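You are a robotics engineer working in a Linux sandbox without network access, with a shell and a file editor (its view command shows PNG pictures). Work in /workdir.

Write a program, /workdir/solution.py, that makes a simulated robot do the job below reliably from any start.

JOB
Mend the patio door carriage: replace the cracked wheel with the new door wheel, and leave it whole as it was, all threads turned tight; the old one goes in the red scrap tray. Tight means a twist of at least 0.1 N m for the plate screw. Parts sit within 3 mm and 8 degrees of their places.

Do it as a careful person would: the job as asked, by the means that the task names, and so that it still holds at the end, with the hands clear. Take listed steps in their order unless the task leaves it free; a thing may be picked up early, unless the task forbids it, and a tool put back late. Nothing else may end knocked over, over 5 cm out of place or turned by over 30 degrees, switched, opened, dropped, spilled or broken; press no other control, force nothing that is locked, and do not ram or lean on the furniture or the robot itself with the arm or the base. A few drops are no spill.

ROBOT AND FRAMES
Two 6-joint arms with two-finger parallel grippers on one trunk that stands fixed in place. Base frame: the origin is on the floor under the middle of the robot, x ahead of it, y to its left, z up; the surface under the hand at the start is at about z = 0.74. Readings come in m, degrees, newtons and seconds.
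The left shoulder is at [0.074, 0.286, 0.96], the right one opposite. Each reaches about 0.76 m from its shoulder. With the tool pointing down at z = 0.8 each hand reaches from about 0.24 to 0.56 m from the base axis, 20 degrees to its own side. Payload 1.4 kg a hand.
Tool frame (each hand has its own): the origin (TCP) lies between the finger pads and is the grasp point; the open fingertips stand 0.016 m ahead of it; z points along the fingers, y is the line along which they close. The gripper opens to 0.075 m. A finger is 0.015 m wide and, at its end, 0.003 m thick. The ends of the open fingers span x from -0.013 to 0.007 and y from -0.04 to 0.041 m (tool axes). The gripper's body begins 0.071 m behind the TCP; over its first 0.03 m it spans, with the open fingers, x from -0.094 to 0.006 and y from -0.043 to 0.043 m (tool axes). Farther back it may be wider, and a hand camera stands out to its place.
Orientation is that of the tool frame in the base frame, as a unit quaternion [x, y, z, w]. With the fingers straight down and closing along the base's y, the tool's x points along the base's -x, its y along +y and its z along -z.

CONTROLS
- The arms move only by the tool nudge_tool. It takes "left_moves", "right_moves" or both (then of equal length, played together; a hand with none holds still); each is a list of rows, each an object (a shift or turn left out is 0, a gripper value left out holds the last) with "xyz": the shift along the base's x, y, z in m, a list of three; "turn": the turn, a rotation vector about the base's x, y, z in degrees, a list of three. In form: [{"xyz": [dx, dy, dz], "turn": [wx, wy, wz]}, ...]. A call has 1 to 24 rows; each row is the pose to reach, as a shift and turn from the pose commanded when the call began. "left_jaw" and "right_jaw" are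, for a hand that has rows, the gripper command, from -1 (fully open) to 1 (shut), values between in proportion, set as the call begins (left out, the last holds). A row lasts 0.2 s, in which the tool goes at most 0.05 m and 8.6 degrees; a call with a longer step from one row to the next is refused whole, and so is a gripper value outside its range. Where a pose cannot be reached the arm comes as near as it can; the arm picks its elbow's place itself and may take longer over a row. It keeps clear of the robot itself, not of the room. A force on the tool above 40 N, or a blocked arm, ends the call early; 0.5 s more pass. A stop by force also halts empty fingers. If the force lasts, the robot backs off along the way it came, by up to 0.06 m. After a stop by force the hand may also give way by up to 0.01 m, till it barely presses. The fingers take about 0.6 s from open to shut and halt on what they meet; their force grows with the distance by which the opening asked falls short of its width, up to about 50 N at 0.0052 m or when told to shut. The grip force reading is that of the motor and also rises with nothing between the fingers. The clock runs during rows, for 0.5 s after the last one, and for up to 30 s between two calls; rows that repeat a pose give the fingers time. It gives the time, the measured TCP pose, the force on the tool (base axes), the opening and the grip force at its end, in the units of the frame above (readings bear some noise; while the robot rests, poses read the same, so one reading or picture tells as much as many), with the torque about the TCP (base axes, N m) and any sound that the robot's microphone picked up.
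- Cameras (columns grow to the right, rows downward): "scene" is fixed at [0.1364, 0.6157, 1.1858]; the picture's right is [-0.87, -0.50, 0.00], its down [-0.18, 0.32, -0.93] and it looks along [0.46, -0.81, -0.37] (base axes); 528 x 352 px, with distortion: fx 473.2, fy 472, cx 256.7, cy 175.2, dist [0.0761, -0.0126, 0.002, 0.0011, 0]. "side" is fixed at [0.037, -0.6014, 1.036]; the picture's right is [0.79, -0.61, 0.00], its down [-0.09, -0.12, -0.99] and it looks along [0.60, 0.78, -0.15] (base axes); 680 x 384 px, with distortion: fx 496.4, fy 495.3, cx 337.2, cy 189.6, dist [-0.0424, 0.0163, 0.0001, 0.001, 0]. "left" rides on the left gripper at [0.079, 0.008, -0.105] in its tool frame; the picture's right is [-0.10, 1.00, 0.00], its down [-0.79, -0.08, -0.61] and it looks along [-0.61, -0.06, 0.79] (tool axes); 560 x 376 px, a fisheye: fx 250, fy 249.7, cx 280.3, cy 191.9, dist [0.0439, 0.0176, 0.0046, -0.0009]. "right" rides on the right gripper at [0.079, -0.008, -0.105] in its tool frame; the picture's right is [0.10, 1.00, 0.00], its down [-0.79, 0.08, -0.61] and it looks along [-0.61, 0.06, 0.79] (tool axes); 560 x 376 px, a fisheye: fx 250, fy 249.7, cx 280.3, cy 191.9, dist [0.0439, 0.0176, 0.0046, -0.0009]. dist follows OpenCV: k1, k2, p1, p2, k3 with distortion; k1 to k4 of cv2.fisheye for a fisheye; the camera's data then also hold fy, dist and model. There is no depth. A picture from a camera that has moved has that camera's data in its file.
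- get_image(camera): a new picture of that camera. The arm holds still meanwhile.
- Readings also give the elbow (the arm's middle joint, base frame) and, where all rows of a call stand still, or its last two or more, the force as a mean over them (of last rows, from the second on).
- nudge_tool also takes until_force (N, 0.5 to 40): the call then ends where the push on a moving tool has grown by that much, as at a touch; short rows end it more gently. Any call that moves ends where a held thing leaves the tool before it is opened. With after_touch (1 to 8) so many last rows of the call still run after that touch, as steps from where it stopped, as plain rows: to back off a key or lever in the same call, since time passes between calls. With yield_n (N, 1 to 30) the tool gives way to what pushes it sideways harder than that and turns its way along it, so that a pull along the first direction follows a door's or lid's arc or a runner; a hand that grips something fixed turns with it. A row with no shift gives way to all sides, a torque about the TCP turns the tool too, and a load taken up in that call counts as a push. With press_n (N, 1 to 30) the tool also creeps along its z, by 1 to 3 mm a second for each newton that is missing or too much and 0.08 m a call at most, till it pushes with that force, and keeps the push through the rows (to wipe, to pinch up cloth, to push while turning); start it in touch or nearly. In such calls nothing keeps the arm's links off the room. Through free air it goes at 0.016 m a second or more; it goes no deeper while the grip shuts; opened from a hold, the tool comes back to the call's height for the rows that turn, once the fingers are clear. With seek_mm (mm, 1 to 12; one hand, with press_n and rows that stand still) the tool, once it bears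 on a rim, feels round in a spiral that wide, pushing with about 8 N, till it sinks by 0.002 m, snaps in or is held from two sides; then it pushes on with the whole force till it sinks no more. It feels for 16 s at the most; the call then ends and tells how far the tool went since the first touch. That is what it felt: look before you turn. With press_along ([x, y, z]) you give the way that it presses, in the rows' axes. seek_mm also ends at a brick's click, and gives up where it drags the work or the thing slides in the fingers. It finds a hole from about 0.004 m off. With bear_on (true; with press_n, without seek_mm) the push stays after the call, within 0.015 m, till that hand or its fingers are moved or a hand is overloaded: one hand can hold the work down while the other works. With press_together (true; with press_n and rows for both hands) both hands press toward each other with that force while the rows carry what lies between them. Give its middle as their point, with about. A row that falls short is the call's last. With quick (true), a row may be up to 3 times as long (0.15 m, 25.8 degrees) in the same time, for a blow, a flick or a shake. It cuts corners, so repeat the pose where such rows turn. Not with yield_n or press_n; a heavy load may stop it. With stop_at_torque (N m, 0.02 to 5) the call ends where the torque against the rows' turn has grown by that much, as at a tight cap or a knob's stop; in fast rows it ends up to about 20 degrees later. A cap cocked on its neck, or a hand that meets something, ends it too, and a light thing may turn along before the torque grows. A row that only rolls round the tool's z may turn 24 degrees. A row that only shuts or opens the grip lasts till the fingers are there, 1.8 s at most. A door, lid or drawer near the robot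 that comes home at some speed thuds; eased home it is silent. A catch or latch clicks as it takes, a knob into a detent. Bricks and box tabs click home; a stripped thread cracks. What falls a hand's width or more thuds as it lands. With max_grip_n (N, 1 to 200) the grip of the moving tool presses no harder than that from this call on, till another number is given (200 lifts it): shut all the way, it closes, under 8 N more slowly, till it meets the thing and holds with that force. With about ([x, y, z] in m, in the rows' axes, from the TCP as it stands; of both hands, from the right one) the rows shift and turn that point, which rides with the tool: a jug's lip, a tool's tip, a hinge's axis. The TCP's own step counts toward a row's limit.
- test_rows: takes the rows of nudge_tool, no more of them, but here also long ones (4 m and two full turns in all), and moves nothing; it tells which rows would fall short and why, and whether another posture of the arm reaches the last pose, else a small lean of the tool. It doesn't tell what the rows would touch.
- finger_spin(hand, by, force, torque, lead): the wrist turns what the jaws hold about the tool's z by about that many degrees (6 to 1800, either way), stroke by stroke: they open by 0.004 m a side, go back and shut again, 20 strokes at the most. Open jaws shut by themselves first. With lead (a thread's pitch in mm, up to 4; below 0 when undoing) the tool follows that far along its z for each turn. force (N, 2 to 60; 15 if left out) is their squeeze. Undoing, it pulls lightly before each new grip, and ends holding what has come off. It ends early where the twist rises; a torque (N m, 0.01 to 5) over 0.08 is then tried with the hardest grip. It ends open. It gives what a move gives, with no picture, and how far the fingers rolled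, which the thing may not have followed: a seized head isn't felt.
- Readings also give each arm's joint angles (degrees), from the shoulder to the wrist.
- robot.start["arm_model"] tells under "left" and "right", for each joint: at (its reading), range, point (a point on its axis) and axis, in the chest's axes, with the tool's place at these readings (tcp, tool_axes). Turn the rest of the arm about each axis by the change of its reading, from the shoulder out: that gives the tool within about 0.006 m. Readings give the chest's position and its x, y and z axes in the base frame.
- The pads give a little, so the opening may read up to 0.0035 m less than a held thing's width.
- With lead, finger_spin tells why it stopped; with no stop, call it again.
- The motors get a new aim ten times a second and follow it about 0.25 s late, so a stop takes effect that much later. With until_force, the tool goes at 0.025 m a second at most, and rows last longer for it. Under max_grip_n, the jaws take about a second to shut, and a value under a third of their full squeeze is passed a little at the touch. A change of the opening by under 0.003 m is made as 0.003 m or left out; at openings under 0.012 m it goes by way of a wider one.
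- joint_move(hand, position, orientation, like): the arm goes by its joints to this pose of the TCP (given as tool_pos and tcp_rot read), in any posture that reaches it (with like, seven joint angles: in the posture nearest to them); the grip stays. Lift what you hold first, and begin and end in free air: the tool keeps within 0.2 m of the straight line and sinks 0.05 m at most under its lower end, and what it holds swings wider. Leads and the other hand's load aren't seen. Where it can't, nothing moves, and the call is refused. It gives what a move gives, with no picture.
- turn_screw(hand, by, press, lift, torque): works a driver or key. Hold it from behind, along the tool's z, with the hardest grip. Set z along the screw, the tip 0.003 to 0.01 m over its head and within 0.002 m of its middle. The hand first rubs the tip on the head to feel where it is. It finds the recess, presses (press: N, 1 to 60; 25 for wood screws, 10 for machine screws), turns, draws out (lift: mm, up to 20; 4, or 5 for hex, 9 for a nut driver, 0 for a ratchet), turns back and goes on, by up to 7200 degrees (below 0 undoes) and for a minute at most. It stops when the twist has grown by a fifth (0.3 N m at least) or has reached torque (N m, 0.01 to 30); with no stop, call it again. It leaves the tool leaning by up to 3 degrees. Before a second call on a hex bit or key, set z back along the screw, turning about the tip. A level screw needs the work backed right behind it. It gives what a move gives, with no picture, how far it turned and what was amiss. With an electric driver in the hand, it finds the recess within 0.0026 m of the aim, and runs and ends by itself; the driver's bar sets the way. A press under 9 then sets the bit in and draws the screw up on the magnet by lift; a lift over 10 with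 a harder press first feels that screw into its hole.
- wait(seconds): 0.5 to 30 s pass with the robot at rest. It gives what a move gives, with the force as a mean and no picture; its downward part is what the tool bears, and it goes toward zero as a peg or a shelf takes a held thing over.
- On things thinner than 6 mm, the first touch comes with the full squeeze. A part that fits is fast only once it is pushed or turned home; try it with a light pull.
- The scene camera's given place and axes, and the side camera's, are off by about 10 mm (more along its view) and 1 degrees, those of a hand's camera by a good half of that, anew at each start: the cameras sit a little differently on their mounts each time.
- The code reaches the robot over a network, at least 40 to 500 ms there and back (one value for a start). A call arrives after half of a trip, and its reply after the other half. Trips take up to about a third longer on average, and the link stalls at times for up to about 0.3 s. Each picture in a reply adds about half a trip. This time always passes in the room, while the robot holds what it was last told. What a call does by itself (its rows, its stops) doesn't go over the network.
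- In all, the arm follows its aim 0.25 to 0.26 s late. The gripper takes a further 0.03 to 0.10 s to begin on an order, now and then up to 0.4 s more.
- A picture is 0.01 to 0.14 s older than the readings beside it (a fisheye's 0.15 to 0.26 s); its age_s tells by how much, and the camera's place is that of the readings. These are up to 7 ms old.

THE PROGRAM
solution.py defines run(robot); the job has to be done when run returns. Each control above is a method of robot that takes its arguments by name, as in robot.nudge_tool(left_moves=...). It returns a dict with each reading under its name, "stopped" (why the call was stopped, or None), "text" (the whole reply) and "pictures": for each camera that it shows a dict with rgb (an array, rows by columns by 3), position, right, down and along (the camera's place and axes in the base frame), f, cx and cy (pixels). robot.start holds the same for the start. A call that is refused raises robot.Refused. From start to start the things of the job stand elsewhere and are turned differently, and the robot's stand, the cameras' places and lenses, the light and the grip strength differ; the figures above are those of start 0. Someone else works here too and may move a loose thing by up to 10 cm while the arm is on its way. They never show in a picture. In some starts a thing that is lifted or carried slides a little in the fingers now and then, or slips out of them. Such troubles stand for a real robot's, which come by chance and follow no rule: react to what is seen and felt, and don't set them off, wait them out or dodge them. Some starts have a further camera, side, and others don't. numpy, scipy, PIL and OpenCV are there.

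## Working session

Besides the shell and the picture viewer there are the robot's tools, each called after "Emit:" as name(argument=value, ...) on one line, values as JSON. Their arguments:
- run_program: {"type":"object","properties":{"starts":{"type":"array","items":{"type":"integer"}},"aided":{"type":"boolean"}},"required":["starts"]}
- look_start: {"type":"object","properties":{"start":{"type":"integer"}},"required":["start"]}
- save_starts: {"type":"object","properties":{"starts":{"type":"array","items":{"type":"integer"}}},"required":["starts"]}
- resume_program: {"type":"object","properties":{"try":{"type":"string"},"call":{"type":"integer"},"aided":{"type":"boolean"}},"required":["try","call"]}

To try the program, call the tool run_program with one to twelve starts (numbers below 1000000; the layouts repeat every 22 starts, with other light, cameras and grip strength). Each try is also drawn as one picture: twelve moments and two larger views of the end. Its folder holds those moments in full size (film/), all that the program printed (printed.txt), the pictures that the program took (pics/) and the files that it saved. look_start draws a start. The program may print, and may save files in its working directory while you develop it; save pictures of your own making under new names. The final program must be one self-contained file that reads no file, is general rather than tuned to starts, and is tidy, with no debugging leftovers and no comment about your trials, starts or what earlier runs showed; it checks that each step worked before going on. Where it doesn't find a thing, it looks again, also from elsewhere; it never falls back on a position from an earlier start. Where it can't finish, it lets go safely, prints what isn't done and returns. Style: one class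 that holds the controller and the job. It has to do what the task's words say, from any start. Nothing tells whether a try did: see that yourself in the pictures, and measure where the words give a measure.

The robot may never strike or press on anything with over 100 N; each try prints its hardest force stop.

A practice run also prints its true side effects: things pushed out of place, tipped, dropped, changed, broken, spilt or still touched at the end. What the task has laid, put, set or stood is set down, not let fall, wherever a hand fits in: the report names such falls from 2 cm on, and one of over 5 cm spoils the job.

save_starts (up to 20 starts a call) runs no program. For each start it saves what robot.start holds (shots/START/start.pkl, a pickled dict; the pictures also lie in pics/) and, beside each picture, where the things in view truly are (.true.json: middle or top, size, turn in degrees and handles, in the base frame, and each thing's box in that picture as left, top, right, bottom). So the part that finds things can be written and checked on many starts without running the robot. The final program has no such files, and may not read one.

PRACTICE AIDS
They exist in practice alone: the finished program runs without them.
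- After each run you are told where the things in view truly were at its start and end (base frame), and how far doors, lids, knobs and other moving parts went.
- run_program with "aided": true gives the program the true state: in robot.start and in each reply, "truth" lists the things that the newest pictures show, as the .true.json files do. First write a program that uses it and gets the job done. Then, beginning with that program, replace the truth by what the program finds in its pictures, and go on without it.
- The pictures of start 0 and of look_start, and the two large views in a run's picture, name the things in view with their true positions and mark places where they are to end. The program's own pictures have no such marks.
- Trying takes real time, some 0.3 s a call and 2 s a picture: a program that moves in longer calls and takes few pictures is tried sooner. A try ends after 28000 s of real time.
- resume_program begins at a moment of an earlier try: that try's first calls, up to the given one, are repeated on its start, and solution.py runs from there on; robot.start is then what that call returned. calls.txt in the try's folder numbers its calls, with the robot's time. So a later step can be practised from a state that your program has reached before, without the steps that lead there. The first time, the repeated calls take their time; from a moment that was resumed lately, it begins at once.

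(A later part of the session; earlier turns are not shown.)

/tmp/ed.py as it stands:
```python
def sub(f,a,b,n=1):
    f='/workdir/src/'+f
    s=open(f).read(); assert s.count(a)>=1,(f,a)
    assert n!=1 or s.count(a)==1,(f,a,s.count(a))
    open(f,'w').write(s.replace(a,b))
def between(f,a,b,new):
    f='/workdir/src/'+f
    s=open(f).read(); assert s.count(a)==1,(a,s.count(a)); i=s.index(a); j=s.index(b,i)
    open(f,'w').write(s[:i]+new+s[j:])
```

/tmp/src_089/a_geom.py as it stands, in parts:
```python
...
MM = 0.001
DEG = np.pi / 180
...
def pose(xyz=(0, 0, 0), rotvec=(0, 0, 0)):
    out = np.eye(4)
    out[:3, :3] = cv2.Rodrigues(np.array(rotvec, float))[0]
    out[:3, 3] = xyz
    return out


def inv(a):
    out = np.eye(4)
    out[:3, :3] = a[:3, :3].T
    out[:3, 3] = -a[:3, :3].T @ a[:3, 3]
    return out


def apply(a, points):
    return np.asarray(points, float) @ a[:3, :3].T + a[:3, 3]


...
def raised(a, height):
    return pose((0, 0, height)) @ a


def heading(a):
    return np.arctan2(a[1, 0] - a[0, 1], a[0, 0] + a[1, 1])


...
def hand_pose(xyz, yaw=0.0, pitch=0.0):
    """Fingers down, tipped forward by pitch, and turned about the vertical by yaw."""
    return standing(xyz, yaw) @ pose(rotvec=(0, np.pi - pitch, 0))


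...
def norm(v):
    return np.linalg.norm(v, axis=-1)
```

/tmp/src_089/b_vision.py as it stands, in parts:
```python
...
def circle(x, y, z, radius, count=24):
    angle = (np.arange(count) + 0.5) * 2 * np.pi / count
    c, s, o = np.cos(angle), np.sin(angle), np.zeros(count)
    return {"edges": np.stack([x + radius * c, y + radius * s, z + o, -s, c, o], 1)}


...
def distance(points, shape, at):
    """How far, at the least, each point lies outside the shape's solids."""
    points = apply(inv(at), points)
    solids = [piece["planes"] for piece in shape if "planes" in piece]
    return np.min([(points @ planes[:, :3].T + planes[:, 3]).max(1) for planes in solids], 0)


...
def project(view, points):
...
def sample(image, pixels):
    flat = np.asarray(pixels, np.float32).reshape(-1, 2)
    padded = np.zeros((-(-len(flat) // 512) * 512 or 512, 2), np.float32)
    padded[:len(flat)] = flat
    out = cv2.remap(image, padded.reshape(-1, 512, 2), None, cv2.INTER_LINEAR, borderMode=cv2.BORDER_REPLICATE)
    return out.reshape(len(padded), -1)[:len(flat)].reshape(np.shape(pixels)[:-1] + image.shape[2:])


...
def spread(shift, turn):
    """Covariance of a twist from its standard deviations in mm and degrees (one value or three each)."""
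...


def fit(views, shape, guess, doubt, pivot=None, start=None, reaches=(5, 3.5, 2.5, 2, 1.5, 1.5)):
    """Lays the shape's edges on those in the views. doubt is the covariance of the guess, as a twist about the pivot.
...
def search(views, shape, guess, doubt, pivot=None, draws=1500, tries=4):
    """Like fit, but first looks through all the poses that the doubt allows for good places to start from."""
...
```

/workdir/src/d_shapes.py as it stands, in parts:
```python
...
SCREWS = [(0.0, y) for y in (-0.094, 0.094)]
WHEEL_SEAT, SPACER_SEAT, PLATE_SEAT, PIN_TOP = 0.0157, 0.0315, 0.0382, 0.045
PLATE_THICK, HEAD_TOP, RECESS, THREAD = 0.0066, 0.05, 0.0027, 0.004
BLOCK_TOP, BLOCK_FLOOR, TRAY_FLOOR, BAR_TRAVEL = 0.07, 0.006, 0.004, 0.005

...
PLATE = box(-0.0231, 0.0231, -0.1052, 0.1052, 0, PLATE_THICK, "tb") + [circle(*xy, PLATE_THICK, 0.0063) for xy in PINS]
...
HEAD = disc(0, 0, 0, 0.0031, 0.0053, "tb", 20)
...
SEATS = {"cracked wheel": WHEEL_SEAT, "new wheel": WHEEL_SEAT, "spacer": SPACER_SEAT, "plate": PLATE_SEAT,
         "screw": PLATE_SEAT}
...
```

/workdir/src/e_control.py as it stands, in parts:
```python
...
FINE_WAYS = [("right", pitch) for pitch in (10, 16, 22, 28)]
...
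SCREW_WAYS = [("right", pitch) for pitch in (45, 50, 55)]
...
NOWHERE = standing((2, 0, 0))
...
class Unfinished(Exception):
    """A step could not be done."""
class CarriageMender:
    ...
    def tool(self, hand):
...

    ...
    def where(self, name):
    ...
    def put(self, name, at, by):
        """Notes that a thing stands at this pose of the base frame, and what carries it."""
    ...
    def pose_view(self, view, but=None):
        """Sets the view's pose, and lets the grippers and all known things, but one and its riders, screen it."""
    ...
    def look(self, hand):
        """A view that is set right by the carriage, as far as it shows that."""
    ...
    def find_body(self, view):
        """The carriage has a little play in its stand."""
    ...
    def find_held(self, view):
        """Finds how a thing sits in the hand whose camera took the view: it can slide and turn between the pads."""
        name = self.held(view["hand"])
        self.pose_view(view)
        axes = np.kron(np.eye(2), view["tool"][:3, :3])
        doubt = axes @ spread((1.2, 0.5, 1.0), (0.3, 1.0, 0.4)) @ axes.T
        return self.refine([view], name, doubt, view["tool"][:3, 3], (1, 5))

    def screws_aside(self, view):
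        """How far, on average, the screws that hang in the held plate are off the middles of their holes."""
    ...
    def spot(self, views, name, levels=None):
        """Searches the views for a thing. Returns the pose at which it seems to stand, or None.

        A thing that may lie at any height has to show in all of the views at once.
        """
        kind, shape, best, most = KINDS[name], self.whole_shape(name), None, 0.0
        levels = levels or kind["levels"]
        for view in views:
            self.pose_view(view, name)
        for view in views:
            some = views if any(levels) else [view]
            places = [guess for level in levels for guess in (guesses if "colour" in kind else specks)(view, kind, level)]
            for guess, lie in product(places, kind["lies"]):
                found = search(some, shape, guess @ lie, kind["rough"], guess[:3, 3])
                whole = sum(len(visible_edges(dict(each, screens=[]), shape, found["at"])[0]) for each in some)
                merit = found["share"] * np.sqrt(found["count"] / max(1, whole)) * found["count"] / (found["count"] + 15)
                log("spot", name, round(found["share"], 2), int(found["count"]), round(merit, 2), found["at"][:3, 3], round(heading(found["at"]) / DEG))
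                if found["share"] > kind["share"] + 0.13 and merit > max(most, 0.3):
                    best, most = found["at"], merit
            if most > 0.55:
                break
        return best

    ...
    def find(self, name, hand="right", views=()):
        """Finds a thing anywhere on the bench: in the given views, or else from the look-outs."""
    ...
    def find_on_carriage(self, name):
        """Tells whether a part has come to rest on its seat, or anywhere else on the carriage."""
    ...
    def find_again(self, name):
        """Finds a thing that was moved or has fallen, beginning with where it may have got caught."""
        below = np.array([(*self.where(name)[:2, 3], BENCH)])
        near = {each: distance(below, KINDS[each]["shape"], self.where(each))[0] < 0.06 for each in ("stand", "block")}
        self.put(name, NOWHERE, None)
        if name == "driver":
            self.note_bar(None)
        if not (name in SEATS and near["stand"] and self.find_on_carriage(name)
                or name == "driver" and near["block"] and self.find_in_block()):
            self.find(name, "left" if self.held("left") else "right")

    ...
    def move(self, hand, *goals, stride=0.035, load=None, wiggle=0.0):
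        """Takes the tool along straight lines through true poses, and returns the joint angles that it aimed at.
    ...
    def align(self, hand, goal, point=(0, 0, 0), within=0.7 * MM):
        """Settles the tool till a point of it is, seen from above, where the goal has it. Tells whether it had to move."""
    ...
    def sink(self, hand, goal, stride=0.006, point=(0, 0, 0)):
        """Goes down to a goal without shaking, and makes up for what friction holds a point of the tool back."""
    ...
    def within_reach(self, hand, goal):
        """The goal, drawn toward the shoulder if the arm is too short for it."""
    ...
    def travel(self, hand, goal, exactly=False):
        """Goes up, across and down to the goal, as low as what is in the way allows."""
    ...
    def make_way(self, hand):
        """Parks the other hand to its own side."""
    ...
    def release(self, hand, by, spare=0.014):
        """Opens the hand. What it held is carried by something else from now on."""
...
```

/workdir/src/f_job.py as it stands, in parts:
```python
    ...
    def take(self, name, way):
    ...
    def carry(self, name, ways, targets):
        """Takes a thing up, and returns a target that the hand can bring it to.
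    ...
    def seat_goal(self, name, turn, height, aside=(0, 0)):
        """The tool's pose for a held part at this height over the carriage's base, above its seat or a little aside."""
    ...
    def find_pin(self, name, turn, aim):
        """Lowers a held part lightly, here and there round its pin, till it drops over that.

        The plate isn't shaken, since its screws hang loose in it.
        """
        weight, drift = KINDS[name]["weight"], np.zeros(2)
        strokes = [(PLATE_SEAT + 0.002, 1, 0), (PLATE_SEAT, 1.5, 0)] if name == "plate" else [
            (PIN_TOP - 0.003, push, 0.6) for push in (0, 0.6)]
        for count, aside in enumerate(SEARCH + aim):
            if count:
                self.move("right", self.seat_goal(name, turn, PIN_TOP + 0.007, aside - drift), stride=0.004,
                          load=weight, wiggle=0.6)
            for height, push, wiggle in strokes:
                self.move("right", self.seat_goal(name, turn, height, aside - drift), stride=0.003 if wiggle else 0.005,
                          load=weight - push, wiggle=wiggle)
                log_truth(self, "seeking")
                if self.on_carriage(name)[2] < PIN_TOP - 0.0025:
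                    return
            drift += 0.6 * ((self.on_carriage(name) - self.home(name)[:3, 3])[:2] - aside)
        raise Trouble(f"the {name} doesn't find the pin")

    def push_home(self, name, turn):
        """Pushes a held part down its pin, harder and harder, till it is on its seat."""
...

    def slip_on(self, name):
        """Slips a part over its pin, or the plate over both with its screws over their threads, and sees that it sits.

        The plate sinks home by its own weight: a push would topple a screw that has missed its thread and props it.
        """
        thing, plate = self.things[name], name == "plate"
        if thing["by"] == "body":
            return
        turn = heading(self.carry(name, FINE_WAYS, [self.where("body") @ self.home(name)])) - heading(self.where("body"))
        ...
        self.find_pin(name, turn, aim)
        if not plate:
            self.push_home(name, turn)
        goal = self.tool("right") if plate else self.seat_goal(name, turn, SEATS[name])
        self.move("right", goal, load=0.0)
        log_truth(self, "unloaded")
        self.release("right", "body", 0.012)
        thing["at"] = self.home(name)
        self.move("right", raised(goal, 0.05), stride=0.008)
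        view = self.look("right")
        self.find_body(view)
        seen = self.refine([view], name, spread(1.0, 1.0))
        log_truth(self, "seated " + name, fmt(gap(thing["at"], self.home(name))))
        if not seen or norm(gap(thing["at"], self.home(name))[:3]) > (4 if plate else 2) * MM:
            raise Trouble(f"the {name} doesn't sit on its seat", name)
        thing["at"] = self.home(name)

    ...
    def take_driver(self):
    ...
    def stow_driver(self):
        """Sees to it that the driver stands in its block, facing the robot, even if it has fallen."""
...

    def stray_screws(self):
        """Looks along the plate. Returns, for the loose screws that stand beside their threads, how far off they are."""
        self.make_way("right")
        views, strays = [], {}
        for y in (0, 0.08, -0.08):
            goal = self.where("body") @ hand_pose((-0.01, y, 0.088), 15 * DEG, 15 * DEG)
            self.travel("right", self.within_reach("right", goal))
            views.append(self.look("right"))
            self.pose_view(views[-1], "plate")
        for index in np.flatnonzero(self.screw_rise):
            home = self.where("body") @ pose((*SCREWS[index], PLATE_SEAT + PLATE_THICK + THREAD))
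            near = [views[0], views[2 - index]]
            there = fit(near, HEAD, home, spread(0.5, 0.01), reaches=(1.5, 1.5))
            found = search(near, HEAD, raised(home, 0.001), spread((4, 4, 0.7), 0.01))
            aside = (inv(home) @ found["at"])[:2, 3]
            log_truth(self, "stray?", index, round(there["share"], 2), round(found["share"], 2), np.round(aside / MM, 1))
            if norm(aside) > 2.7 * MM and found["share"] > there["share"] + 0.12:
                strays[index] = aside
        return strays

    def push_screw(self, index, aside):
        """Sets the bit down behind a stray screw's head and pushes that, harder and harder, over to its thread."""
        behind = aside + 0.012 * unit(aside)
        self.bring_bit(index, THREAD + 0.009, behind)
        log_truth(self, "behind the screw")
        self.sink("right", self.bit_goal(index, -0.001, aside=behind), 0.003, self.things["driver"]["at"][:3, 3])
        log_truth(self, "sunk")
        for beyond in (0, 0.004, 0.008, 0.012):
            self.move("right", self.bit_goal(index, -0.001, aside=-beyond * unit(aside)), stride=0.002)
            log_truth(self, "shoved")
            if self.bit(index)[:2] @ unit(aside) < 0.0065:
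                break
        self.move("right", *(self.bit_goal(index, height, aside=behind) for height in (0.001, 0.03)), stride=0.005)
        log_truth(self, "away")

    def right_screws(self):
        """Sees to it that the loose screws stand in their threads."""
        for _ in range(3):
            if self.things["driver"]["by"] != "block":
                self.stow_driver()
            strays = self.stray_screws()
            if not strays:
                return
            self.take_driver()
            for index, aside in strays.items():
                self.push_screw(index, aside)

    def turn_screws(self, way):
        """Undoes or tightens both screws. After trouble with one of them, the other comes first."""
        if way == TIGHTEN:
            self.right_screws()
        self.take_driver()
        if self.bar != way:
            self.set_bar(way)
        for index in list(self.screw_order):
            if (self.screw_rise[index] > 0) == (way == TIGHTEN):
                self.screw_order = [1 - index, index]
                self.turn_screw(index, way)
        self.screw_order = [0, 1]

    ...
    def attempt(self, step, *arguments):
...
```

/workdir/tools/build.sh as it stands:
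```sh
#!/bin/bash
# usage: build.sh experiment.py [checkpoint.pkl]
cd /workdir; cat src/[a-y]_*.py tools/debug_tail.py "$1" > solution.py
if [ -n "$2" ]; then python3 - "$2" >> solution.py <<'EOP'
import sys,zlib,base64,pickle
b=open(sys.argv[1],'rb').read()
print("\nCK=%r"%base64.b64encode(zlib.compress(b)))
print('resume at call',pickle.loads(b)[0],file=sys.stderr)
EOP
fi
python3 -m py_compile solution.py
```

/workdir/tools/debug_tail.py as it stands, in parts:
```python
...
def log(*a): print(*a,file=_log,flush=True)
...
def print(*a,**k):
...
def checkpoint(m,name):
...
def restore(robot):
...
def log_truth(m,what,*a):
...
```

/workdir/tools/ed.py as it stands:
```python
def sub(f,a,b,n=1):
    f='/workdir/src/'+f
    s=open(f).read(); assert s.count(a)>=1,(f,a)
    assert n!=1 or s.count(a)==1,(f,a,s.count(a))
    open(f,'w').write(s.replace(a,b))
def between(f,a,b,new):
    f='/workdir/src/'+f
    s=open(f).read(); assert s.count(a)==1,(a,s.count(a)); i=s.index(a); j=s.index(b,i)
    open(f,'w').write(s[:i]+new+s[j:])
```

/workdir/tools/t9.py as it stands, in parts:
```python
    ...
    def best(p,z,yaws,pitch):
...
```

```bash
cd /workdir && cat > /tmp/p.py <<'E'
exec(open('/workdir/tools/ed.py').read())
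sub('e_control.py','''merit > max(most, 0.3):''','''merit > max(most, kind["share"] - 0.12):''')
sub('e_control.py','''        if not (name in SEATS and near["stand"] and self.find_on_carriage(name)
''','''        if not (name == "screw" or name in SEATS and near["stand"] and self.find_on_carriage(name)
''')
between('f_job.py','    def stray_screws(self):','    def push_screw(','''    def look_along_plate(self):
        """Close views of the plate's two ends and of its middle."""
        self.make_way("right")
        views = []
        for y in (-0.08, 0, 0.08):
            goal = self.where("body") @ hand_pose((-0.01, y, 0.088), 15 * DEG, 15 * DEG)
            self.travel("right", self.within_reach("right", goal))
            views.append(self.look("right"))
            self.pose_view(views[-1], "plate")
        return views

    def hole_shows(self, view, index):
        """Tells whether there is a black hole where a screw should be."""
        rings = (apply(self.where("body"), circle(*SCREWS[index], PLATE_TOP, radius)["edges"][:, :3]) for radius in (0.0012, 0.009))
        hole, plate = (np.median(sample(view["image"], project(view, ring))) for ring in rings)
        log("hole", index, round(hole / plate, 2))
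        return hole < 0.15 * plate

    def stray(self, views, index):
        """How far a loose screw stands beside its thread, or None if it stands in that."""
        home = self.where("body") @ pose((*SCREWS[index], PLATE_TOP + THREAD))
        there = fit(views, HEAD, home, spread(0.5, 0.01), reaches=(1.5, 1.5))
        found = search(views, HEAD, raised(home, 0.001), spread((4, 4, 0.7), 0.01))
        aside = (inv(home) @ found["at"])[:2, 3]
        log_truth(self, "stray?", index, round(there["share"], 2), round(found["share"], 2), np.round(aside / MM, 1))
        return aside if norm(aside) > 2.7 * MM and found["share"] > there["share"] + 0.12 else None

    def return_screw(self, views, index):
        """Finds a screw that has jumped out, on the plate or else on the bench, and drops it back into its hole."""
        if not self.things["screw"]["way"]:
            seems = self.spot(views, "screw", (PLATE_TOP,))
            if seems is not None and distance(seems[None, :3, 3], PLATE, self.where("plate"))[0] < 0.008:
                self.put("screw", seems, None)
            else:
                self.find("screw", views=views)
        self.hole = SCREWS[index]
        goal = self.lower_into_place("screw", SCREW_WAYS)
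        self.put("screw", NOWHERE, None)
        self.move("right", raised(goal, 0.03), stride=0.008)
        log_truth(self, "screw returned")

''')
between('f_job.py','    def right_screws(self):','    def turn_screws(','''    def right_screws(self):
        """Sees to it that the loose screws stand in their threads."""
        for _ in range(8):
            if self.things["driver"]["by"] != "block":
                self.stow_driver()
            views, loose = self.look_along_plate(), np.flatnonzero(self.screw_rise)
            empty = [index for index in loose if self.hole_shows(views[2 * index], index)]
            strays = {index: aside for index in loose if (aside := self.stray(views[index:index + 2], index)) is not None}
            if empty:
                self.return_screw(views, empty[0])
            elif strays:
                self.take_driver()
                for index, aside in strays.items():
                    self.push_screw(index, aside)
            else:
                return
        if empty:
            raise Unfinished("a screw doesn't stay in its hole")

''')
between('f_job.py','    def slip_on(self, name):','        self.move("right", raised(goal, 0.05), stride=0.008)','''    def lower_into_place(self, name, ways):
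        """Brings a part over its seat, lowers it and lets it go. Returns the tool's pose at that.

        The plate and a screw sink home by their own weight: a push would topple a screw that has missed its thread.
        """
        thing, loose = self.things[name], name in ("plate", "screw")
        turn = heading(self.carry(name, ways, [self.where("body") @ self.home(name)])) - heading(self.where("body"))
        self.travel("right", self.seat_goal(name, turn, PIN_TOP + 0.022), exactly=True)
        for hover in (0.012, 0.005):
            view = self.look("right")
            self.find_body(view)
            self.find_held(view)
            aim = -self.screws_aside(view) if name == "plate" else np.zeros(2)
            self.align("right", self.seat_goal(name, turn, PIN_TOP + hover, aim), thing["at"][:3, 3], hover / 6)
        log_truth(self, "over the pin")
        self.find_pin(name, turn, aim)
        if not loose:
            self.push_home(name, turn)
        goal = self.tool("right") if loose else self.seat_goal(name, turn, SEATS[name])
        self.move("right", goal, load=0.0)
        log_truth(self, "unloaded")
        self.release("right", "body", 0.012)
        return goal

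    def slip_on(self, name):
        """Slips a part over its pin, or the plate over both with its screws over their threads, and sees that it sits."""
        thing = self.things[name]
        if thing["by"] == "body":
            return
        goal = self.lower_into_place(name, FINE_WAYS)
        thing["at"] = self.home(name)
''')
sub('f_job.py','(4 if plate else 2)','(4 if name == "plate" else 2)')
sub('f_job.py','''(PLATE_SEAT, 1.5, 0)] if name == "plate" else [''','''(PLATE_SEAT, 1.5, 0)] if name in ("plate", "screw") else [''')
sub('d_shapes.py','''BLOCK_TOP, BLOCK_FLOOR,''','''PLATE_TOP = PLATE_SEAT + PLATE_THICK
BLOCK_TOP, BLOCK_FLOOR,''')
E
python3 /tmp/p.py; cat > exp/e49.py <<'E'
def run(robot):
    m=restore(robot)
    try: m.attempt(m.right_screws)
    except Exception: print(traceback.format_exc()[-900:])
    checkpoint(m,'x')
E
python3 --version; tools/build.sh exp/e49.py runs/089_start113/ck_10.pkl
```

```text
Python 3.13.15
resume at call 303
```

Emit:
resume_program(try="089_start113", call=303, aided=true)

```text
start 113: the program ran to its end; ended at 791 s after 65 calls; force stops 0; side effects: none; picture: runs/091_start113/film.png
truly, at the start (base frame, m): door wheel middle [0.582, 0.0, 0.748], turned -44.0 degrees; door wheel middle [0.484, -0.14, 0.764], turned -90.0 degrees; side plate middle [0.49, -0.1, 0.788], turned -90.0 degrees; plate screw middle [0.49, -0.006, 0.782], turned -90.0 degrees; plate screw middle [0.49, -0.194, 0.782], turned -90.0 degrees; cracked wheel middle [0.484, -0.06, 0.764], turned -90.0 degrees; red scrap tray top [0.509, 0.137, 0.744], turned 22.0 degrees; scrap tray middle [0.509, 0.137, 0.754], turned -68.0 degrees; carriage body middle [0.49, -0.1, 0.767], turned -90.0 degrees; electric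 cross screwdriver middle [0.63, -0.349, 0.899], turned -68.0 degrees; way bar (green end pushed in: it drives in; red: o middle [0.626, -0.35, 0.848], slid to 0.005 (shut -0.005, open 0.005)
truly, at the end (base frame, m): door wheel middle [0.484, -0.06, 0.764], turned -60.0 degrees; door wheel middle [0.484, -0.14, 0.764], turned -90.0 degrees; side plate middle [0.489, -0.1, 0.788], turned -90.0 degrees; plate screw middle [0.49, -0.006, 0.786], turned 14.0 degrees; plate screw middle [0.49, -0.194, 0.786], turned 61.0 degrees; cracked wheel middle [0.512, 0.136, 0.752], turned -114.0 degrees; red scrap tray top [0.509, 0.137, 0.744], turned 22.0 degrees; carriage body middle [0.49, -0.1, 0.767], turned -90.0 degrees; scrap tray middle [0.509, 0.137, 0.754], turned -68.0 degrees; leaflet middle [0.821, -0.148, 0.873], turned -83.0 degrees; way bar (green end pushed in: it drives in; red: o middle [0.637, -0.346, 0.848], slid to -0.005 (shut -0.005, open 0.005); electric cross screwdriver shaft middle [0.631, -0.348, 0.795], turned to 10293.8 degrees (shut 0.0, open 360.0); tool block middle [0.631, -0.348, 0.775], turned -68.0 degrees; electric cross screwdriver middle [0.633, -0.347, 0.899], turned -68.0 degrees
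truly, parts that move: way bar (green end pushed in: it drives in; red: o slides from -5 (shut) to 5 (open) mm: 5 at the start, -5 to 5 on the way, -5 at the end; electric cross screwdriver shaft turns from 0 (shut) to 360 (open) degrees: 10293.8 at the start, 10293.8 to 10293.8 on the way, 10293.8 at the end
```

```bash
cd /workdir && grep -vE "^ +play|^snap|sight right stand|^travel|^body" runs/091_start113/log.txt | sed -E 's/\| (r wheel|er ring|d wheel|ge body|ap tray|l block|r shaft|bar|wdriver)[^|]*//g' | awk '!/^spot/ || ++n%6==0' | cut -c1-190
```

```text
hole 0 1.27
hole 1 0.02
>> stray? 0 0.53 0.59 [-0.7  0.7]  
      T r wheel [-5, 41, 24] 0 | e plate [0, 0, 48] 0 | e screw [-150, 11, 4] 76 | e screw [0, -94, 46] 0 
>> stray? 1 0.08 0.29 [-2. -3.]  
      T r wheel [-5, 41, 24] 0 | e plate [0, 0, 48] 0 | e screw [-150, 11, 4] 76 | e screw [0, -94, 46] 0 
spot screw 0.13 18 0.02 [ 0.4938 -0.0156  0.7873] 166
spot screw 0.09 15 0.01 [ 0.484  -0.0105  0.7873] -33
spot screw 0.19 43 0.06 [0.5068 0.3346 0.7872] 147
spot screw 0.18 35 0.05 [0.4902 0.3512 0.7875] -34
spot screw 0.28 57 0.11 [ 0.4835 -0.0731  0.7873] 136
spot screw 0.24 52 0.09 [ 0.4713 -0.0639  0.7872] -35
spot screw 0.38 26 0.1 [ 0.4971 -0.2053  0.7874] 137
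spot screw 0.23 26 0.05 [ 0.4806 -0.1921  0.7873] -37
spot screw 0.21 46 0.07 [0.5005 0.3611 0.7871] 153
spot screw 0.19 39 0.06 [0.4902 0.3751 0.7874] -32
spot screw 0.31 15 0.09 [ 0.524  -0.4537  0.7425] 146
spot screw 0.27 19 0.08 [ 0.5164 -0.4406  0.7425] -29
spot screw 0.55 42 0.31 [ 0.3442 -0.107   0.7425] 136
spot screw 0.4 27 0.17 [ 0.3273 -0.0982  0.7425] -36
plan screw None
plan aside screw ('right', -90) 120
sight right screw 0.47 31 [1.5, -0.9, -0.1, -0.1, 0.1, -8.3] 0.3
sight right screw 0.47 31 [-0.1, 0.1, -0.0, -0.0, 0.0, -1.6] 0.0
   align [1.2 0.9 1.9]
   align [-0.4 -0.4 -1.6]
   sink [-0.2, -1.0, -2.8, -0.2, 0.2, -0.2]
   sink [-0.2, -0.3, -1.5, -0.1, 0.1, -0.1]
   sink [0.1, 0.5, 1.0, 0.1, -0.2, 0.1]
>> at the screw [-0.1, -0.5, -1.0, -0.1, 0.2, -0.1]  
      T r wheel [-5, 41, 24] 0 | e plate [0, 0, 48] 0 | e screw [-150, 11, 4] 76 | e screw [0, -94, 46] 0 
>> lifted screw [-1.4, -0.6, -3.7, -0.4, 0.5, 0.0]  screw@[-145.8, 14.5, 24.7] 
      T r wheel [-5, 41, 24] 0 | e plate [0, 0, 48] 0 | e screw [-151, 11, 26] 75 | e screw [0, -94, 46] 0 
refine screw 1 0.56 24 [0.4, 1.2, -3.1, -0.5, 0.6, -0.6] 5
refine screw 1 0.6 25 [-1.5, -1.3, -2.9, 0.2, -0.2, 0.7] 5
   align [-2.1 -1.5  2.1]
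   align [ 0.  -1.2  0.5]
   sink [-1.5, -0.0, -1.2, -0.1, 0.4, -0.0]
   sink [-0.9, -0.6, -0.7, 0.0, 0.3, -0.1]
>> laid screw [0.5, 0.2, -1.0, -0.0, -0.1, -0.0]  screw@[-134.2, -158.3, 1.5] 
      T r wheel [-5, 41, 24] 0 | e plate [0, 0, 48] 0 | e screw [-129, -150, 9] 77 | e screw [0, -94, 46] 0 
sight right screw 0.48 32 [-0.4, 3.5, 0.0, -0.0, 0.0, -1.2] 0.7
plan screw ('right', 55)
sight right screw 0.44 31 [1.3, -2.2, -0.1, -0.1, 0.0, -4.3] 0.4
sight right screw 0.38 27 [0.0, -0.6, -0.1, -0.3, 0.2, -1.9] 0.1
   align [-0.5  1.   1.6]
   align [ 0.4  0.7 -0.4]
   sink [-0.4, -0.4, -1.9, -0.1, -0.0, -0.1]
   sink [-0.5, -0.4, -0.7, -0.1, -0.0, -0.1]
>> at the screw [0.5, 0.4, 0.7, 0.1, 0.0, 0.1]  
      T r wheel [-5, 41, 24] 0 | e plate [0, 0, 48] 0 | e screw [-129, -150, 4] 76 | e screw [0, -94, 46] 0 
>> lifted screw [-0.3, -0.7, -3.6, -0.0, 0.3, 0.1]  screw@[-133.9, -159.2, 23.4] 
      T r wheel [-5, 41, 24] 0 | e plate [0, 0, 48] 0 | e screw [-129, -153, 25] 75 | e screw [0, -94, 46] 0 
refine screw 1 0.45 21 [-0.2, -0.5, -0.1, -0.1, 0.0, 0.0] 5
refine screw 1 0.63 29 [-0.1, 0.0, -0.5, -0.0, 0.1, 0.0] 5
   align [0.5 0.4 9.2]
   align [0.6 0.6 1. ]
refine screw 1 0.63 29 [-0.0, -0.0, -0.1, -0.0, 0.0, 0.0] 5
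   align [1.1 1.3 7.7]
   align [-0.8 -0.7 -1. ]
   align [ 0.3  0.  -0.1]
>> over the pin  screw@[0.3, 94.0, 49.9] 
      T r wheel [-5, 41, 24] 0 | e plate [0, 0, 48] 0 | e screw [1, 95, 59] 2 | e screw [0, -94, 46] 0 
>> seeking  screw@[-2.1, 92.3, 38.2] 
      T r wheel [-5, 41, 24] 0 | e plate [0, 0, 48] 0 | e screw [-2, 93, 47] 2 | e screw [0, -94, 46] 0 
>> unloaded  screw@[-0.5, 93.5, 39.1] 
      T r wheel [-6, 40, 24] 0 | e plate [-1, 0, 48] 0 | e screw [0, 94, 48] 2 | e screw [0, -94, 46] 0 
>> screw returned  
      T r wheel [-6, 40, 24] 0 | e plate [-1, 0, 48] 0 | e screw [0, 94, 46] 0 | e screw [0, -94, 46] 0 
hole 0 1.19
hole 1 1.13
>> stray? 0 0.53 0.5 [-0.7  0. ]  
      T r wheel [-6, 40, 24] 0 | e plate [-1, 0, 48] 0 | e screw [0, 94, 46] 0 | e screw [0, -94, 46] 0 
>> stray? 1 0.62 0.68 [-1.   0.1]  
      T r wheel [-6, 40, 24] 0 | e plate [-1, 0, 48] 0 | e screw [0, 94, 46] 0 | e screw [0, -94, 46] 0 
=== checkpoint x call 368 clock 790.4 cpu 46
```

```bash
cd /workdir && cat > /tmp/p.py <<'E'
exec(open('/workdir/tools/ed.py').read())
sub('e_control.py','''view["tool"][:3, 3], (1, 5))''','''view["tool"][:3, 3], (1,) if name == "screw" else (1, 5))''')
E
python3 /tmp/p.py; cat > exp/screw_head.py <<'E'
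def screws(m):
    o=m.body_truth
    return sorted([np.round((np.array(t['centre'])-o)/MM).astype(int).tolist()+[t.get('tilt')] for t in m.robot.truth if t['name']=='plate screw'],key=lambda s:-s[1])
def throw(m,index,xyz,yaw,pitch):
    m.put('screw',m.where('body')@pose((*SCREWS[index],PLATE_SEAT)),'body')
    m.take('screw',('right',35))
    g=m.where('body')@hand_pose(xyz,yaw*DEG,pitch*DEG)@pose((0,0,-0.0125))
    m.travel('right',raised(g,0.03)); m.sink('right',g)
    m.release('right',None); m.put('screw',NOWHERE,None); m.move('right',raised(g,0.04)); m.look('right')
def cycles(robot,cases):
    m=restore(robot); m.attempt(m.right_screws)
    for c in cases:
        try:
            m.attempt(throw,m,*c); t=m.state['clock']; log('TT thrown',c,screws(m))
            m.attempt(m.right_screws); log('TT done',round(m.state['clock']-t),screws(m))
        except Exception:
            log('TT FAIL',traceback.format_exc()[-300:]); break
E
cat exp/screw_head.py > exp/e50.py; cat >> exp/e50.py <<'E'
def run(robot):
    cycles(robot,[(1,(-0.1,0.12,0.02),50,-10),(0,(0.0,-0.068,0.062),40,0),(1,(-0.02,-0.17,0.02),-40,0),(1,(0.002,0.07,0.06),30,65),(0,(-0.08,-0.03,0.02),0,-10)])
E
tools/build.sh exp/e50.py runs/089_start110/ck_10.pkl
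```

```text
resume at call 324
```

Emit:
resume_program(try="089_start110", call=324, aided=true)

```text
start 110: the program ran to its end; ended at 2344 s after 606 calls; force stops 1, the hardest at 40 N; side effects: none; picture: runs/092_start110/film.png
truly, at the start (base frame, m): door wheel middle [0.6, -0.029, 0.748], turned 132.0 degrees; door wheel middle [0.484, -0.14, 0.764], turned -90.0 degrees; side plate middle [0.49, -0.1, 0.788], turned -90.0 degrees; plate screw middle [0.49, -0.006, 0.782], turned -90.0 degrees; plate screw middle [0.49, -0.194, 0.782], turned -90.0 degrees; cracked wheel middle [0.484, -0.06, 0.764], turned -90.0 degrees; red scrap tray top [0.536, 0.13, 0.744], turned -34.0 degrees; carriage body middle [0.49, -0.1, 0.767], turned -90.0 degrees; electric cross screwdriver middle [0.6, -0.343, 0.899], turned -94.0 degrees; way bar (green end pushed in: it drives in; red: o middle [0.595, -0.343, 0.848], slid to 0.005 (shut -0.005, open 0.005); electric cross screwdriver shaft middle [0.6, -0.344, 0.795], turned to -0.0 degrees (shut 0.0, open 360.0); tool block middle [0.601, -0.344, 0.775], turned -94.0 degrees; scrap tray middle [0.536, 0.13, 0.754], turned -124.0 degrees
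truly, at the end (base frame, m): door wheel middle [0.484, -0.06, 0.764], turned 121.0 degrees; door wheel middle [0.484, -0.14, 0.764], turned -90.0 degrees; side plate middle [0.49, -0.1, 0.788], turned -90.0 degrees; plate screw middle [0.507, -0.02, 0.79], turned -21.0 degrees; plate screw middle [0.49, -0.194, 0.786], turned -162.0 degrees; cracked wheel middle [0.538, 0.13, 0.752], turned -123.0 degrees; red scrap tray top [0.536, 0.13, 0.744], turned -34.0 degrees; electric cross screwdriver middle [0.603, -0.346, 0.899], turned -91.0 degrees; way bar (green end pushed in: it drives in; red: o middle [0.607, -0.345, 0.848], slid to -0.005 (shut -0.005, open 0.005); electric cross screwdriver shaft middle [0.601, -0.344, 0.795], turned to 11249.1 degrees (shut 0.0, open 360.0); tool block middle [0.601, -0.344, 0.775], turned -94.0 degrees; carriage body middle [0.49, -0.1, 0.767], turned -90.0 degrees; scrap tray middle [0.536, 0.13, 0.754], turned -124.0 degrees
truly, parts that move: way bar (green end pushed in: it drives in; red: o slides from -5 (shut) to 5 (open) mm: 5 at the start, -5 to 5 on the way, -5 at the end; electric cross screwdriver shaft turns from 0 (shut) to 360 (open) degrees: -0 at the start, -0 to 11249.1 on the way, 11249.1 at the end
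Trying again: there is no room to grip the screw.
Trying again: the screw is not where it was.
Trying again: there is no room to grip the screw.
Trying again: the fingers missed the screw.
Trying again: the fingers missed the screw.
Trying again: the fingers missed the screw.
Trying again: the fingers missed the screw.
Trying again: the screw is not where it was.
Trying again: the fingers missed the screw.
```

```bash
cd /workdir && cat > tools/scr.sh <<'E'
d=${1:-$(ls -d /workdir/runs/* | tail -1)}
python3 - $d <<'P'
import sys,re
L=open(sys.argv[1]+'/log.txt').read().split('\n'); best=None
for i,l in enumerate(L):
    if l.startswith('spot'):
        w=l.split()
        if best is None or float(w[4])>float(best.split()[4]): best=l
        continue
    if best: print(best); best=None
    if re.match(r'(TT|PRINT|plan|sight \w+ screw|refine screw|Trace|  File|\w+Error)',l): print(l[:170])
    if re.match(r'>> (at the screw|laid|over the pin|seeking|screw ret|shoved)',l):
        print(l[3:62].strip(),re.findall(r'e screw (\[[^]]*\] \d+)',L[i+1]))
P
E
bash tools/scr.sh | sed 's/, /,/g'
```

```text
at the screw [0.1,-0.3,0.3,0.1,-0.2,0.1] ['[0,94,46] 0','[0,-94,46] 0']
refine screw 1 0.58 25 [-0.5,-0.1,-0.8,-0.0,0.2,-0.0] 1
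TT thrown (1,(-0.1,0.12,0.02),50,-10) [[-114,107,8,180],[0,-94,46,0]]
spot screw 0.58 30 0.29 [0.3786 0.028  0.7425] -84
plan screw ('right',45)
sight right screw 0.47 32 [-1.4,-0.1,0.0,-0.2,-0.0,4.2] 0.2
sight right screw 0.49 33 [2.0,0.5,-0.0,-0.1,-0.0,-9.6] 0.4
PRINT Trying again: there is no room to grip the screw.
spot screw 0.49 37 0.17 [ 0.5075 -0.1873  0.7873] 148
plan screw None
plan aside screw ('right',-75) 124
sight right screw 0.39 12 [1.1,-0.4,0.0,0.0,0.0,-5.1] 0.3
sight right screw 0.4 14 [1.2,0.3,0.4,0.4,1.2,-1.2] 0.1
PRINT Trying again: the screw is not where it was.
spot screw 0.63 33 0.34 [0.3789 0.0282 0.7425] -84
plan screw ('right',45)
sight right screw 0.52 35 [-0.2,-0.1,-0.0,-0.1,-0.0,-1.7] 0.0
PRINT Trying again: there is no room to grip the screw.
spot screw 0.61 32 0.32 [0.3793 0.0278 0.7425] -85
plan screw None
plan aside screw ('right',-90) 124
sight right screw 0.56 37 [0.5,-0.1,0.0,-0.1,-0.0,-4.7] 0.1
sight right screw 0.53 35 [-0.4,0.0,-0.0,0.1,0.0,2.6] 0.1
at the screw [0.5,-0.7,0.7,-0.1,-0.0,-0.1] ['[-114,107,8] 180','[0,-94,46] 0']
refine screw 1 0.55 24 [0.1,-1.3,-0.2,-0.1,-0.0,-0.0] 1
refine screw 1 0.52 23 [0.1,-0.0,-0.0,-0.1,0.0,-0.0] 1
laid screw [0.9,0.2,-0.6,0.0,-0.4,-0.0]  screw@[-143.6 ['[-140,-165,8] 179','[0,-94,46] 0']
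sight right screw 0.54 36 [-3.1,1.4,0.1,-0.0,0.0,-1.4] 0.6
plan screw ('right',45)
sight right screw 0.52 35 [-0.1,-0.5,-0.0,0.1,-0.0,-0.4] 0.0
sight right screw 0.48 33 [-0.1,0.5,-0.0,0.0,-0.0,-2.9] 0.1
at the screw [0.6,0.0,1.4,-0.1,0.1,-0.0] []
PRINT Trying again: the fingers missed the screw.
spot screw 0.41 39 0.15 [ 0.5074 -0.1858  0.7874] 153
spot screw 0.66 46 0.4 [ 0.3619 -0.2698  0.7425] 110
plan screw ('right',45)
sight right screw 0.51 35 [-0.7,-1.2,0.0,0.0,0.0,-2.8] 0.2
sight right screw 0.5 34 [-1.8,-0.5,0.0,0.1,0.0,-10.8] 0.9
at the screw [0.1,0.5,1.2,-0.1,0.1,-0.1]  stops so far []
PRINT Trying again: the fingers missed the screw.
spot screw 0.3 60 0.13 [0.6009 0.3801 0.7875] -55
spot screw 0.66 44 0.4 [ 0.3711 -0.2687  0.7425] -149
plan screw None
plan aside screw ('right',-90) 117
sight right screw 0.53 35 [-0.3,-1.4,0.0,0.0,-0.0,-6.7] 0.2
sight right screw 0.5 33 [-1.2,0.8,-0.0,-0.0,0.1,5.4] 0.2
at the screw [-0.2,0.1,-0.5,-0.2,-0.2,-0.0]  stops so []
refine screw 1 0.39 11 [-0.1,0.2,0.1,0.0,-0.0,-0.0] 1
refine screw 1 0.48 13 [0.2,-0.8,0.2,-0.1,-0.0,0.0] 1
laid screw [0.5,1.0,-0.5,-0.1,-0.1,-0.0]  screw@[-119. ['[-122,-146,8] 180','[0,-94,46] 0']
sight right screw 0.56 37 [-3.3,-0.5,0.0,-0.2,0.0,-6.5] 0.7
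plan screw ('right',45)
sight right screw 0.47 32 [1.6,-0.1,-0.0,0.1,-0.0,7.3] 0.3
sight right screw 0.52 35 [-1.6,-0.1,0.0,0.2,0.0,-6.9] 0.3
at the screw [0.3,-0.3,1.1,-0.2,0.0,0.3]  stops so far []
PRINT Trying again: the fingers missed the screw.
spot screw 0.27 64 0.11 [0.6012 0.3857 0.7871] 150
spot screw 0.73 47 0.47 [ 0.386  -0.2311  0.7425] -132
plan screw None
plan aside screw ('right',-75) 120
sight right screw 0.57 36 [-1.9,1.6,0.1,0.0,0.0,11.7] 0.6
sight right screw 0.57 32 [0.1,0.2,-0.1,0.0,-0.0,2.4] 0.0
at the screw [-0.6,-0.2,0.6,-0.1,0.1,-0.1]  stops so f []
PRINT Trying again: the fingers missed the screw.
spot screw 0.47 44 0.19 [ 0.508  -0.1864  0.7874] 148
plan screw None
plan aside screw ('right',-75) 120
sight right screw 0.43 11 [-2.5,-4.1,0.0,-0.1,-0.1,-21.0] 2.3
sight right screw 0.54 20 [3.6,-4.1,-8.8,-0.9,4.4,-5.9] 2.0
sight right screw 0.39 10 [-1.1,-3.6,0.0,-0.1,-0.1,-13.1] 1.2
sight right screw 0.5 14 [6.8,-2.7,-16.5,13.3,16.9,2.0] 9.3
PRINT Trying again: the screw is not where it was.
spot screw 0.49 42 0.19 [ 0.5068 -0.1883  0.7873] 139
plan screw ('right',45)
sight right screw 0.46 18 [0.7,-2.4,-0.0,0.0,0.1,-7.8] 0.5
sight right screw 0.43 17 [-0.9,-0.7,-0.0,-0.0,0.0,-4.7] 0.2
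at the screw [1.1,0.8,1.2,0.3,-0.4,0.0]  stops so far: []
refine screw 1 0.33 12 [-0.8,0.6,0.0,0.1,0.1,-0.0] 1
refine screw 1 0.29 10 [1.2,0.1,4.0,0.0,-0.5,0.0] 1
refine screw 1 0.28 10 [-0.0,0.1,-0.0,0.0,-0.0,0.0] 1
over the pin  screw@[0.5,93.9,50.5] stops so far: 1,the []
seeking  screw@[-2.6,93.1,38.7] stops so far: 1,the hard []
screw returned  stops so far: 1,the hardest at 40 N []
spot screw 0.2 22 0.04 [ 0.5165 -0.1863  0.7874] 131
spot screw 0.71 46 0.45 [ 0.3869 -0.2323  0.7425] -145
plan screw None
plan aside screw ('right',-90) 120
sight right screw 0.42 27 [0.2,-1.3,-0.0,-0.0,-0.0,-7.2] 0.4
sight right screw 0.4 26 [0.4,-0.4,-0.0,0.1,-0.2,-5.5] 0.1
at the screw [1.0,0.1,0.6,0.1,-0.3,0.0]  stops so far: []
refine screw 1 0.0 0 [0.0,0.0,0.0,0.0,0.0,0.0] 1
refine screw 1 0.0 0 [0.0,0.0,0.0,0.0,0.0,0.0] 1
laid screw [1.4,0.9,2.3,0.5,-0.1,-0.1]  screw@[-158.8,['[-161,-148,8] 178','[2,92,49] 77']
sight right screw 0.53 35 [-1.3,-2.7,0.1,0.3,0.0,2.9] 0.6
plan screw ('right',45)
sight right screw 0.47 32 [0.7,-0.4,-0.0,0.1,0.0,2.0] 0.0
sight right screw 0.51 35 [0.5,0.3,-0.0,0.0,-0.0,2.7] 0.1
at the screw [0.4,0.1,0.8,0.1,-0.0,0.2]  stops so far: ['[-161,-148,8] 180','[2,92,49] 77']
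PRINT Trying again: the fingers missed the screw.
spot screw 0.3 53 0.12 [0.6093 0.3862 0.7873] -63
spot screw 0.65 43 0.39 [ 0.3392 -0.3593  0.7425] -177
plan screw None
plan aside screw ('right',-90) 119
sight right screw 0.64 42 [-0.5,0.4,-0.0,0.0,-0.1,8.0] 0.2
sight right screw 0.58 38 [0.3,-0.3,-0.1,0.0,-0.1,-5.1] 0.1
at the screw [0.8,0.1,-0.1,-0.0,-0.2,-0.1]  stops so f ['[-171,-268,4] 76','[2,92,49] 77']
refine screw 1 0.43 20 [0.9,0.6,0.3,0.1,-0.1,0.0] 1
refine screw 1 0.59 27 [-0.1,0.5,0.0,0.1,0.0,0.0] 1
laid screw [2.5,0.3,-1.3,-0.2,-0.1,0.0]  screw@[-137.2 ['[-139,-129,4] 75','[2,92,49] 77']
sight right screw 0.61 41 [-4.7,0.9,0.0,-0.1,0.0,-4.4] 1.3
plan screw ('right',45)
sight right screw 0.71 48 [1.5,-0.4,0.0,-0.1,-0.0,7.9] 0.3
sight right screw 0.75 51 [0.4,-0.0,0.1,-0.1,-0.0,2.1] 0.0
at the screw [0.6,0.5,0.9,0.2,-0.0,-0.2]  stops so far ['[-140,-130,4] 76','[2,92,49] 77']
refine screw 1 0.56 24 [0.2,-1.0,0.0,-0.1,-0.0,0.0] 1
refine screw 1 0.68 29 [-0.0,0.2,-0.1,0.0,0.0,0.0] 1
refine screw 1 0.65 28 [0.1,0.0,-0.1,0.0,0.0,0.0] 1
over the pin  screw@[0.4,-94.2,49.7] stops so far: 1,the ['[0,-94,58] 1','[2,92,49] 77']
seeking  screw@[-1.4,-94.3,40.6] stops so far: 1,the har ['[-2,-95,49] 1','[2,92,49] 77']
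screw returned  stops so far: 1,the hardest at 40 N ['[0,-94,46] 0','[2,92,49] 77']
TT done 968 [[2,92,49,77],[0,-94,46,0]]
at the screw [-0.1,0.0,-0.0,0.1,-0.0,0.0]  stops so fa ['[0,-94,46] 0','[2,92,49] 77']
refine screw 1 0.6 27 [-0.3,0.0,-0.3,0.0,-0.0,0.0] 1
TT thrown (0,(0.0,-0.068,0.062),40,0) [[2,92,49,77],[-1,-69,50,76]]
spot screw 0.51 110 0.32 [ 0.4938 -0.1618  0.7871] 42
plan screw None
plan aside screw ('right',90) 121
sight right screw 0.48 35 [-0.0,-0.0,-0.0,-0.2,0.2,4.2] 0.1
sight right screw 0.58 41 [0.0,0.3,-0.0,-0.0,0.0,-2.7] 0.0
at the screw [-0.9,-0.6,-0.8,-0.0,0.3,-0.1]  stops so ['[-1,-69,50] 76','[2,92,49] 77']
refine screw 1 0.54 28 [-0.7,-0.4,-0.5,-0.0,0.0,-0.0] 1
refine screw 1 0.37 17 [0.0,-0.8,-0.1,-0.1,-0.0,0.1] 1
laid screw [-1.1,-0.1,-1.7,-0.1,0.1,-0.1]  screw@[-110 ['[-105,-189,4] 76','[2,92,49] 77']
sight right screw 0.56 41 [-1.4,0.1,-0.1,-0.0,0.2,3.6] 0.2
plan screw ('right',50)
sight right screw 0.69 48 [0.2,0.5,0.2,-0.0,-0.1,-0.7] 0.1
sight right screw 0.74 52 [-0.3,-0.3,0.1,-0.0,0.2,0.4] 0.0
at the screw [1.6,0.1,0.3,0.0,-0.2,0.0]  stops so far: ['[-105,-189,4] 76','[2,92,49] 77']
refine screw 1 0.63 27 [0.5,0.2,0.2,0.0,0.1,-0.0] 1
refine screw 1 0.76 33 [0.1,0.1,0.4,0.0,0.0,-0.0] 1
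refine screw 1 0.69 30 [-0.0,0.0,-0.1,0.0,0.1,-0.0] 1
over the pin  screw@[-0.6,-93.8,49.3] stops so far: 1,th ['[-1,-94,58] 2','[2,92,49] 77']
seeking  screw@[-0.6,-92.2,39.8] stops so far: 1,the har ['[-1,-93,49] 2','[4,93,49] 79']
screw returned  stops so far: 1,the hardest at 40 N ['[5,-92,48] 62','[5,93,49] 82']
shoved  driver@[7.9,-86.3,48.3] stops so far: 1,the hard ['[3,-92,48] 53','[5,93,49] 82']
shoved  driver@[6.8,-86.6,49.3] stops so far: 1,the hard ['[3,-92,48] 53','[5,93,49] 82']
shoved  driver@[4.7,-87.8,50.2] stops so far: 1,the hard ['[2,-92,48] 52','[5,93,49] 82']
shoved  driver@[2.4,-89.5,51.5] stops so far: 1,the hard ['[1,-92,48] 40','[5,93,49] 82']
TT done 268 [[5,93,49,82],[1,-94,46,26]]
at the screw [0.7,1.1,0.3,0.2,-0.2,-0.0]  stops so far ['[1,-94,46] 26','[5,93,49] 82']
refine screw 1 0.34 13 [0.1,0.1,0.1,0.0,0.0,0.0] 1
TT thrown (1,(-0.02,-0.17,0.02),-40,0) [[1,-93,46,27],[-18,-171,4,76]]
spot screw 0.48 49 0.2 [ 0.5083 -0.1862  0.7873] 136
plan screw ('right',45)
sight right screw 0.47 23 [1.7,1.2,-0.0,0.1,0.1,8.4] 0.4
sight right screw 0.46 22 [1.2,-0.5,0.0,0.1,0.1,0.1] 0.1
at the screw [0.8,0.3,1.1,0.0,-0.2,-0.1]  stops so far ['[1,-93,46] 26','[-18,-171,4] 76']
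refine screw 1 0.37 15 [1.6,-1.4,0.3,-0.1,-0.2,-0.0] 1
refine screw 1 0.42 18 [0.5,-0.0,1.3,-0.0,-0.2,0.0] 1
refine screw 1 0.4 17 [-0.1,0.1,-0.1,0.0,0.0,0.0] 1
over the pin  screw@[0.2,93.3,49.6] stops so far: 1,the ['[4,96,60] 77','[-18,-171,4] 76']
seeking  screw@[-2.0,92.0,39.2] stops so far: 1,the hard ['[2,94,50] 77','[-18,-171,4] 76']
screw returned  stops so far: 1,the hardest at 40 N ['[3,95,49] 79','[-18,-171,4] 76']
spot screw 0.55 28 0.27 [ 0.4833 -0.2609  0.7425] 123
plan screw ('right',50)
sight right screw 0.65 46 [4.2,-2.7,0.0,0.0,0.0,7.9] 1.5
sight right screw 0.71 50 [0.8,0.1,0.1,-0.3,-0.2,4.6] 0.1
at the screw [-0.2,0.4,-0.2,-0.1,0.1,0.1]  stops so fa ['[3,95,49] 79','[-18,-171,4] 76']
refine screw 1 0.57 22 [1.0,-1.0,0.0,-0.1,-0.1,-0.0] 1
refine screw 1 0.7 29 [-0.2,0.2,-0.7,0.0,0.1,0.0] 1
refine screw 1 0.69 28 [0.1,0.0,-0.1,0.0,-0.0,-0.0] 1
over the pin  screw@[-0.3,-94.3,49.4] stops so far: 1,th ['[3,95,49] 79','[0,-95,59] 1']
seeking  screw@[-1.9,-94.1,39.0] stops so far: 1,the har ['[3,95,49] 79','[-2,-95,48] 1']
screw returned  stops so far: 1,the hardest at 40 N ['[3,95,49] 79','[0,-94,46] 0']
TT done 172 [[3,95,49,79],[0,-94,46,0]]
at the screw [-0.2,0.2,-0.0,0.0,0.1,-0.1]  stops so fa ['[3,95,49] 79','[0,-94,46] 0']
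refine screw 1 0.3 12 [0.2,0.3,0.3,0.0,-0.0,0.0] 1
TT thrown (1,(0.002,0.07,0.06),30,65) [[17,80,50,76],[0,-94,46,0]]
spot screw 0.39 35 0.12 [ 0.5001 -0.1928  0.7873] 97
spot screw 0.07 6 0.01 [ 0.2195 -0.4399  0.7425] -31
TT FAIL ~~~~~~~~^^^^^^^^^^^^^^^^^
  File "solution.py",line 1769,in return_screw
  File "solution.py",line 961,in find
```

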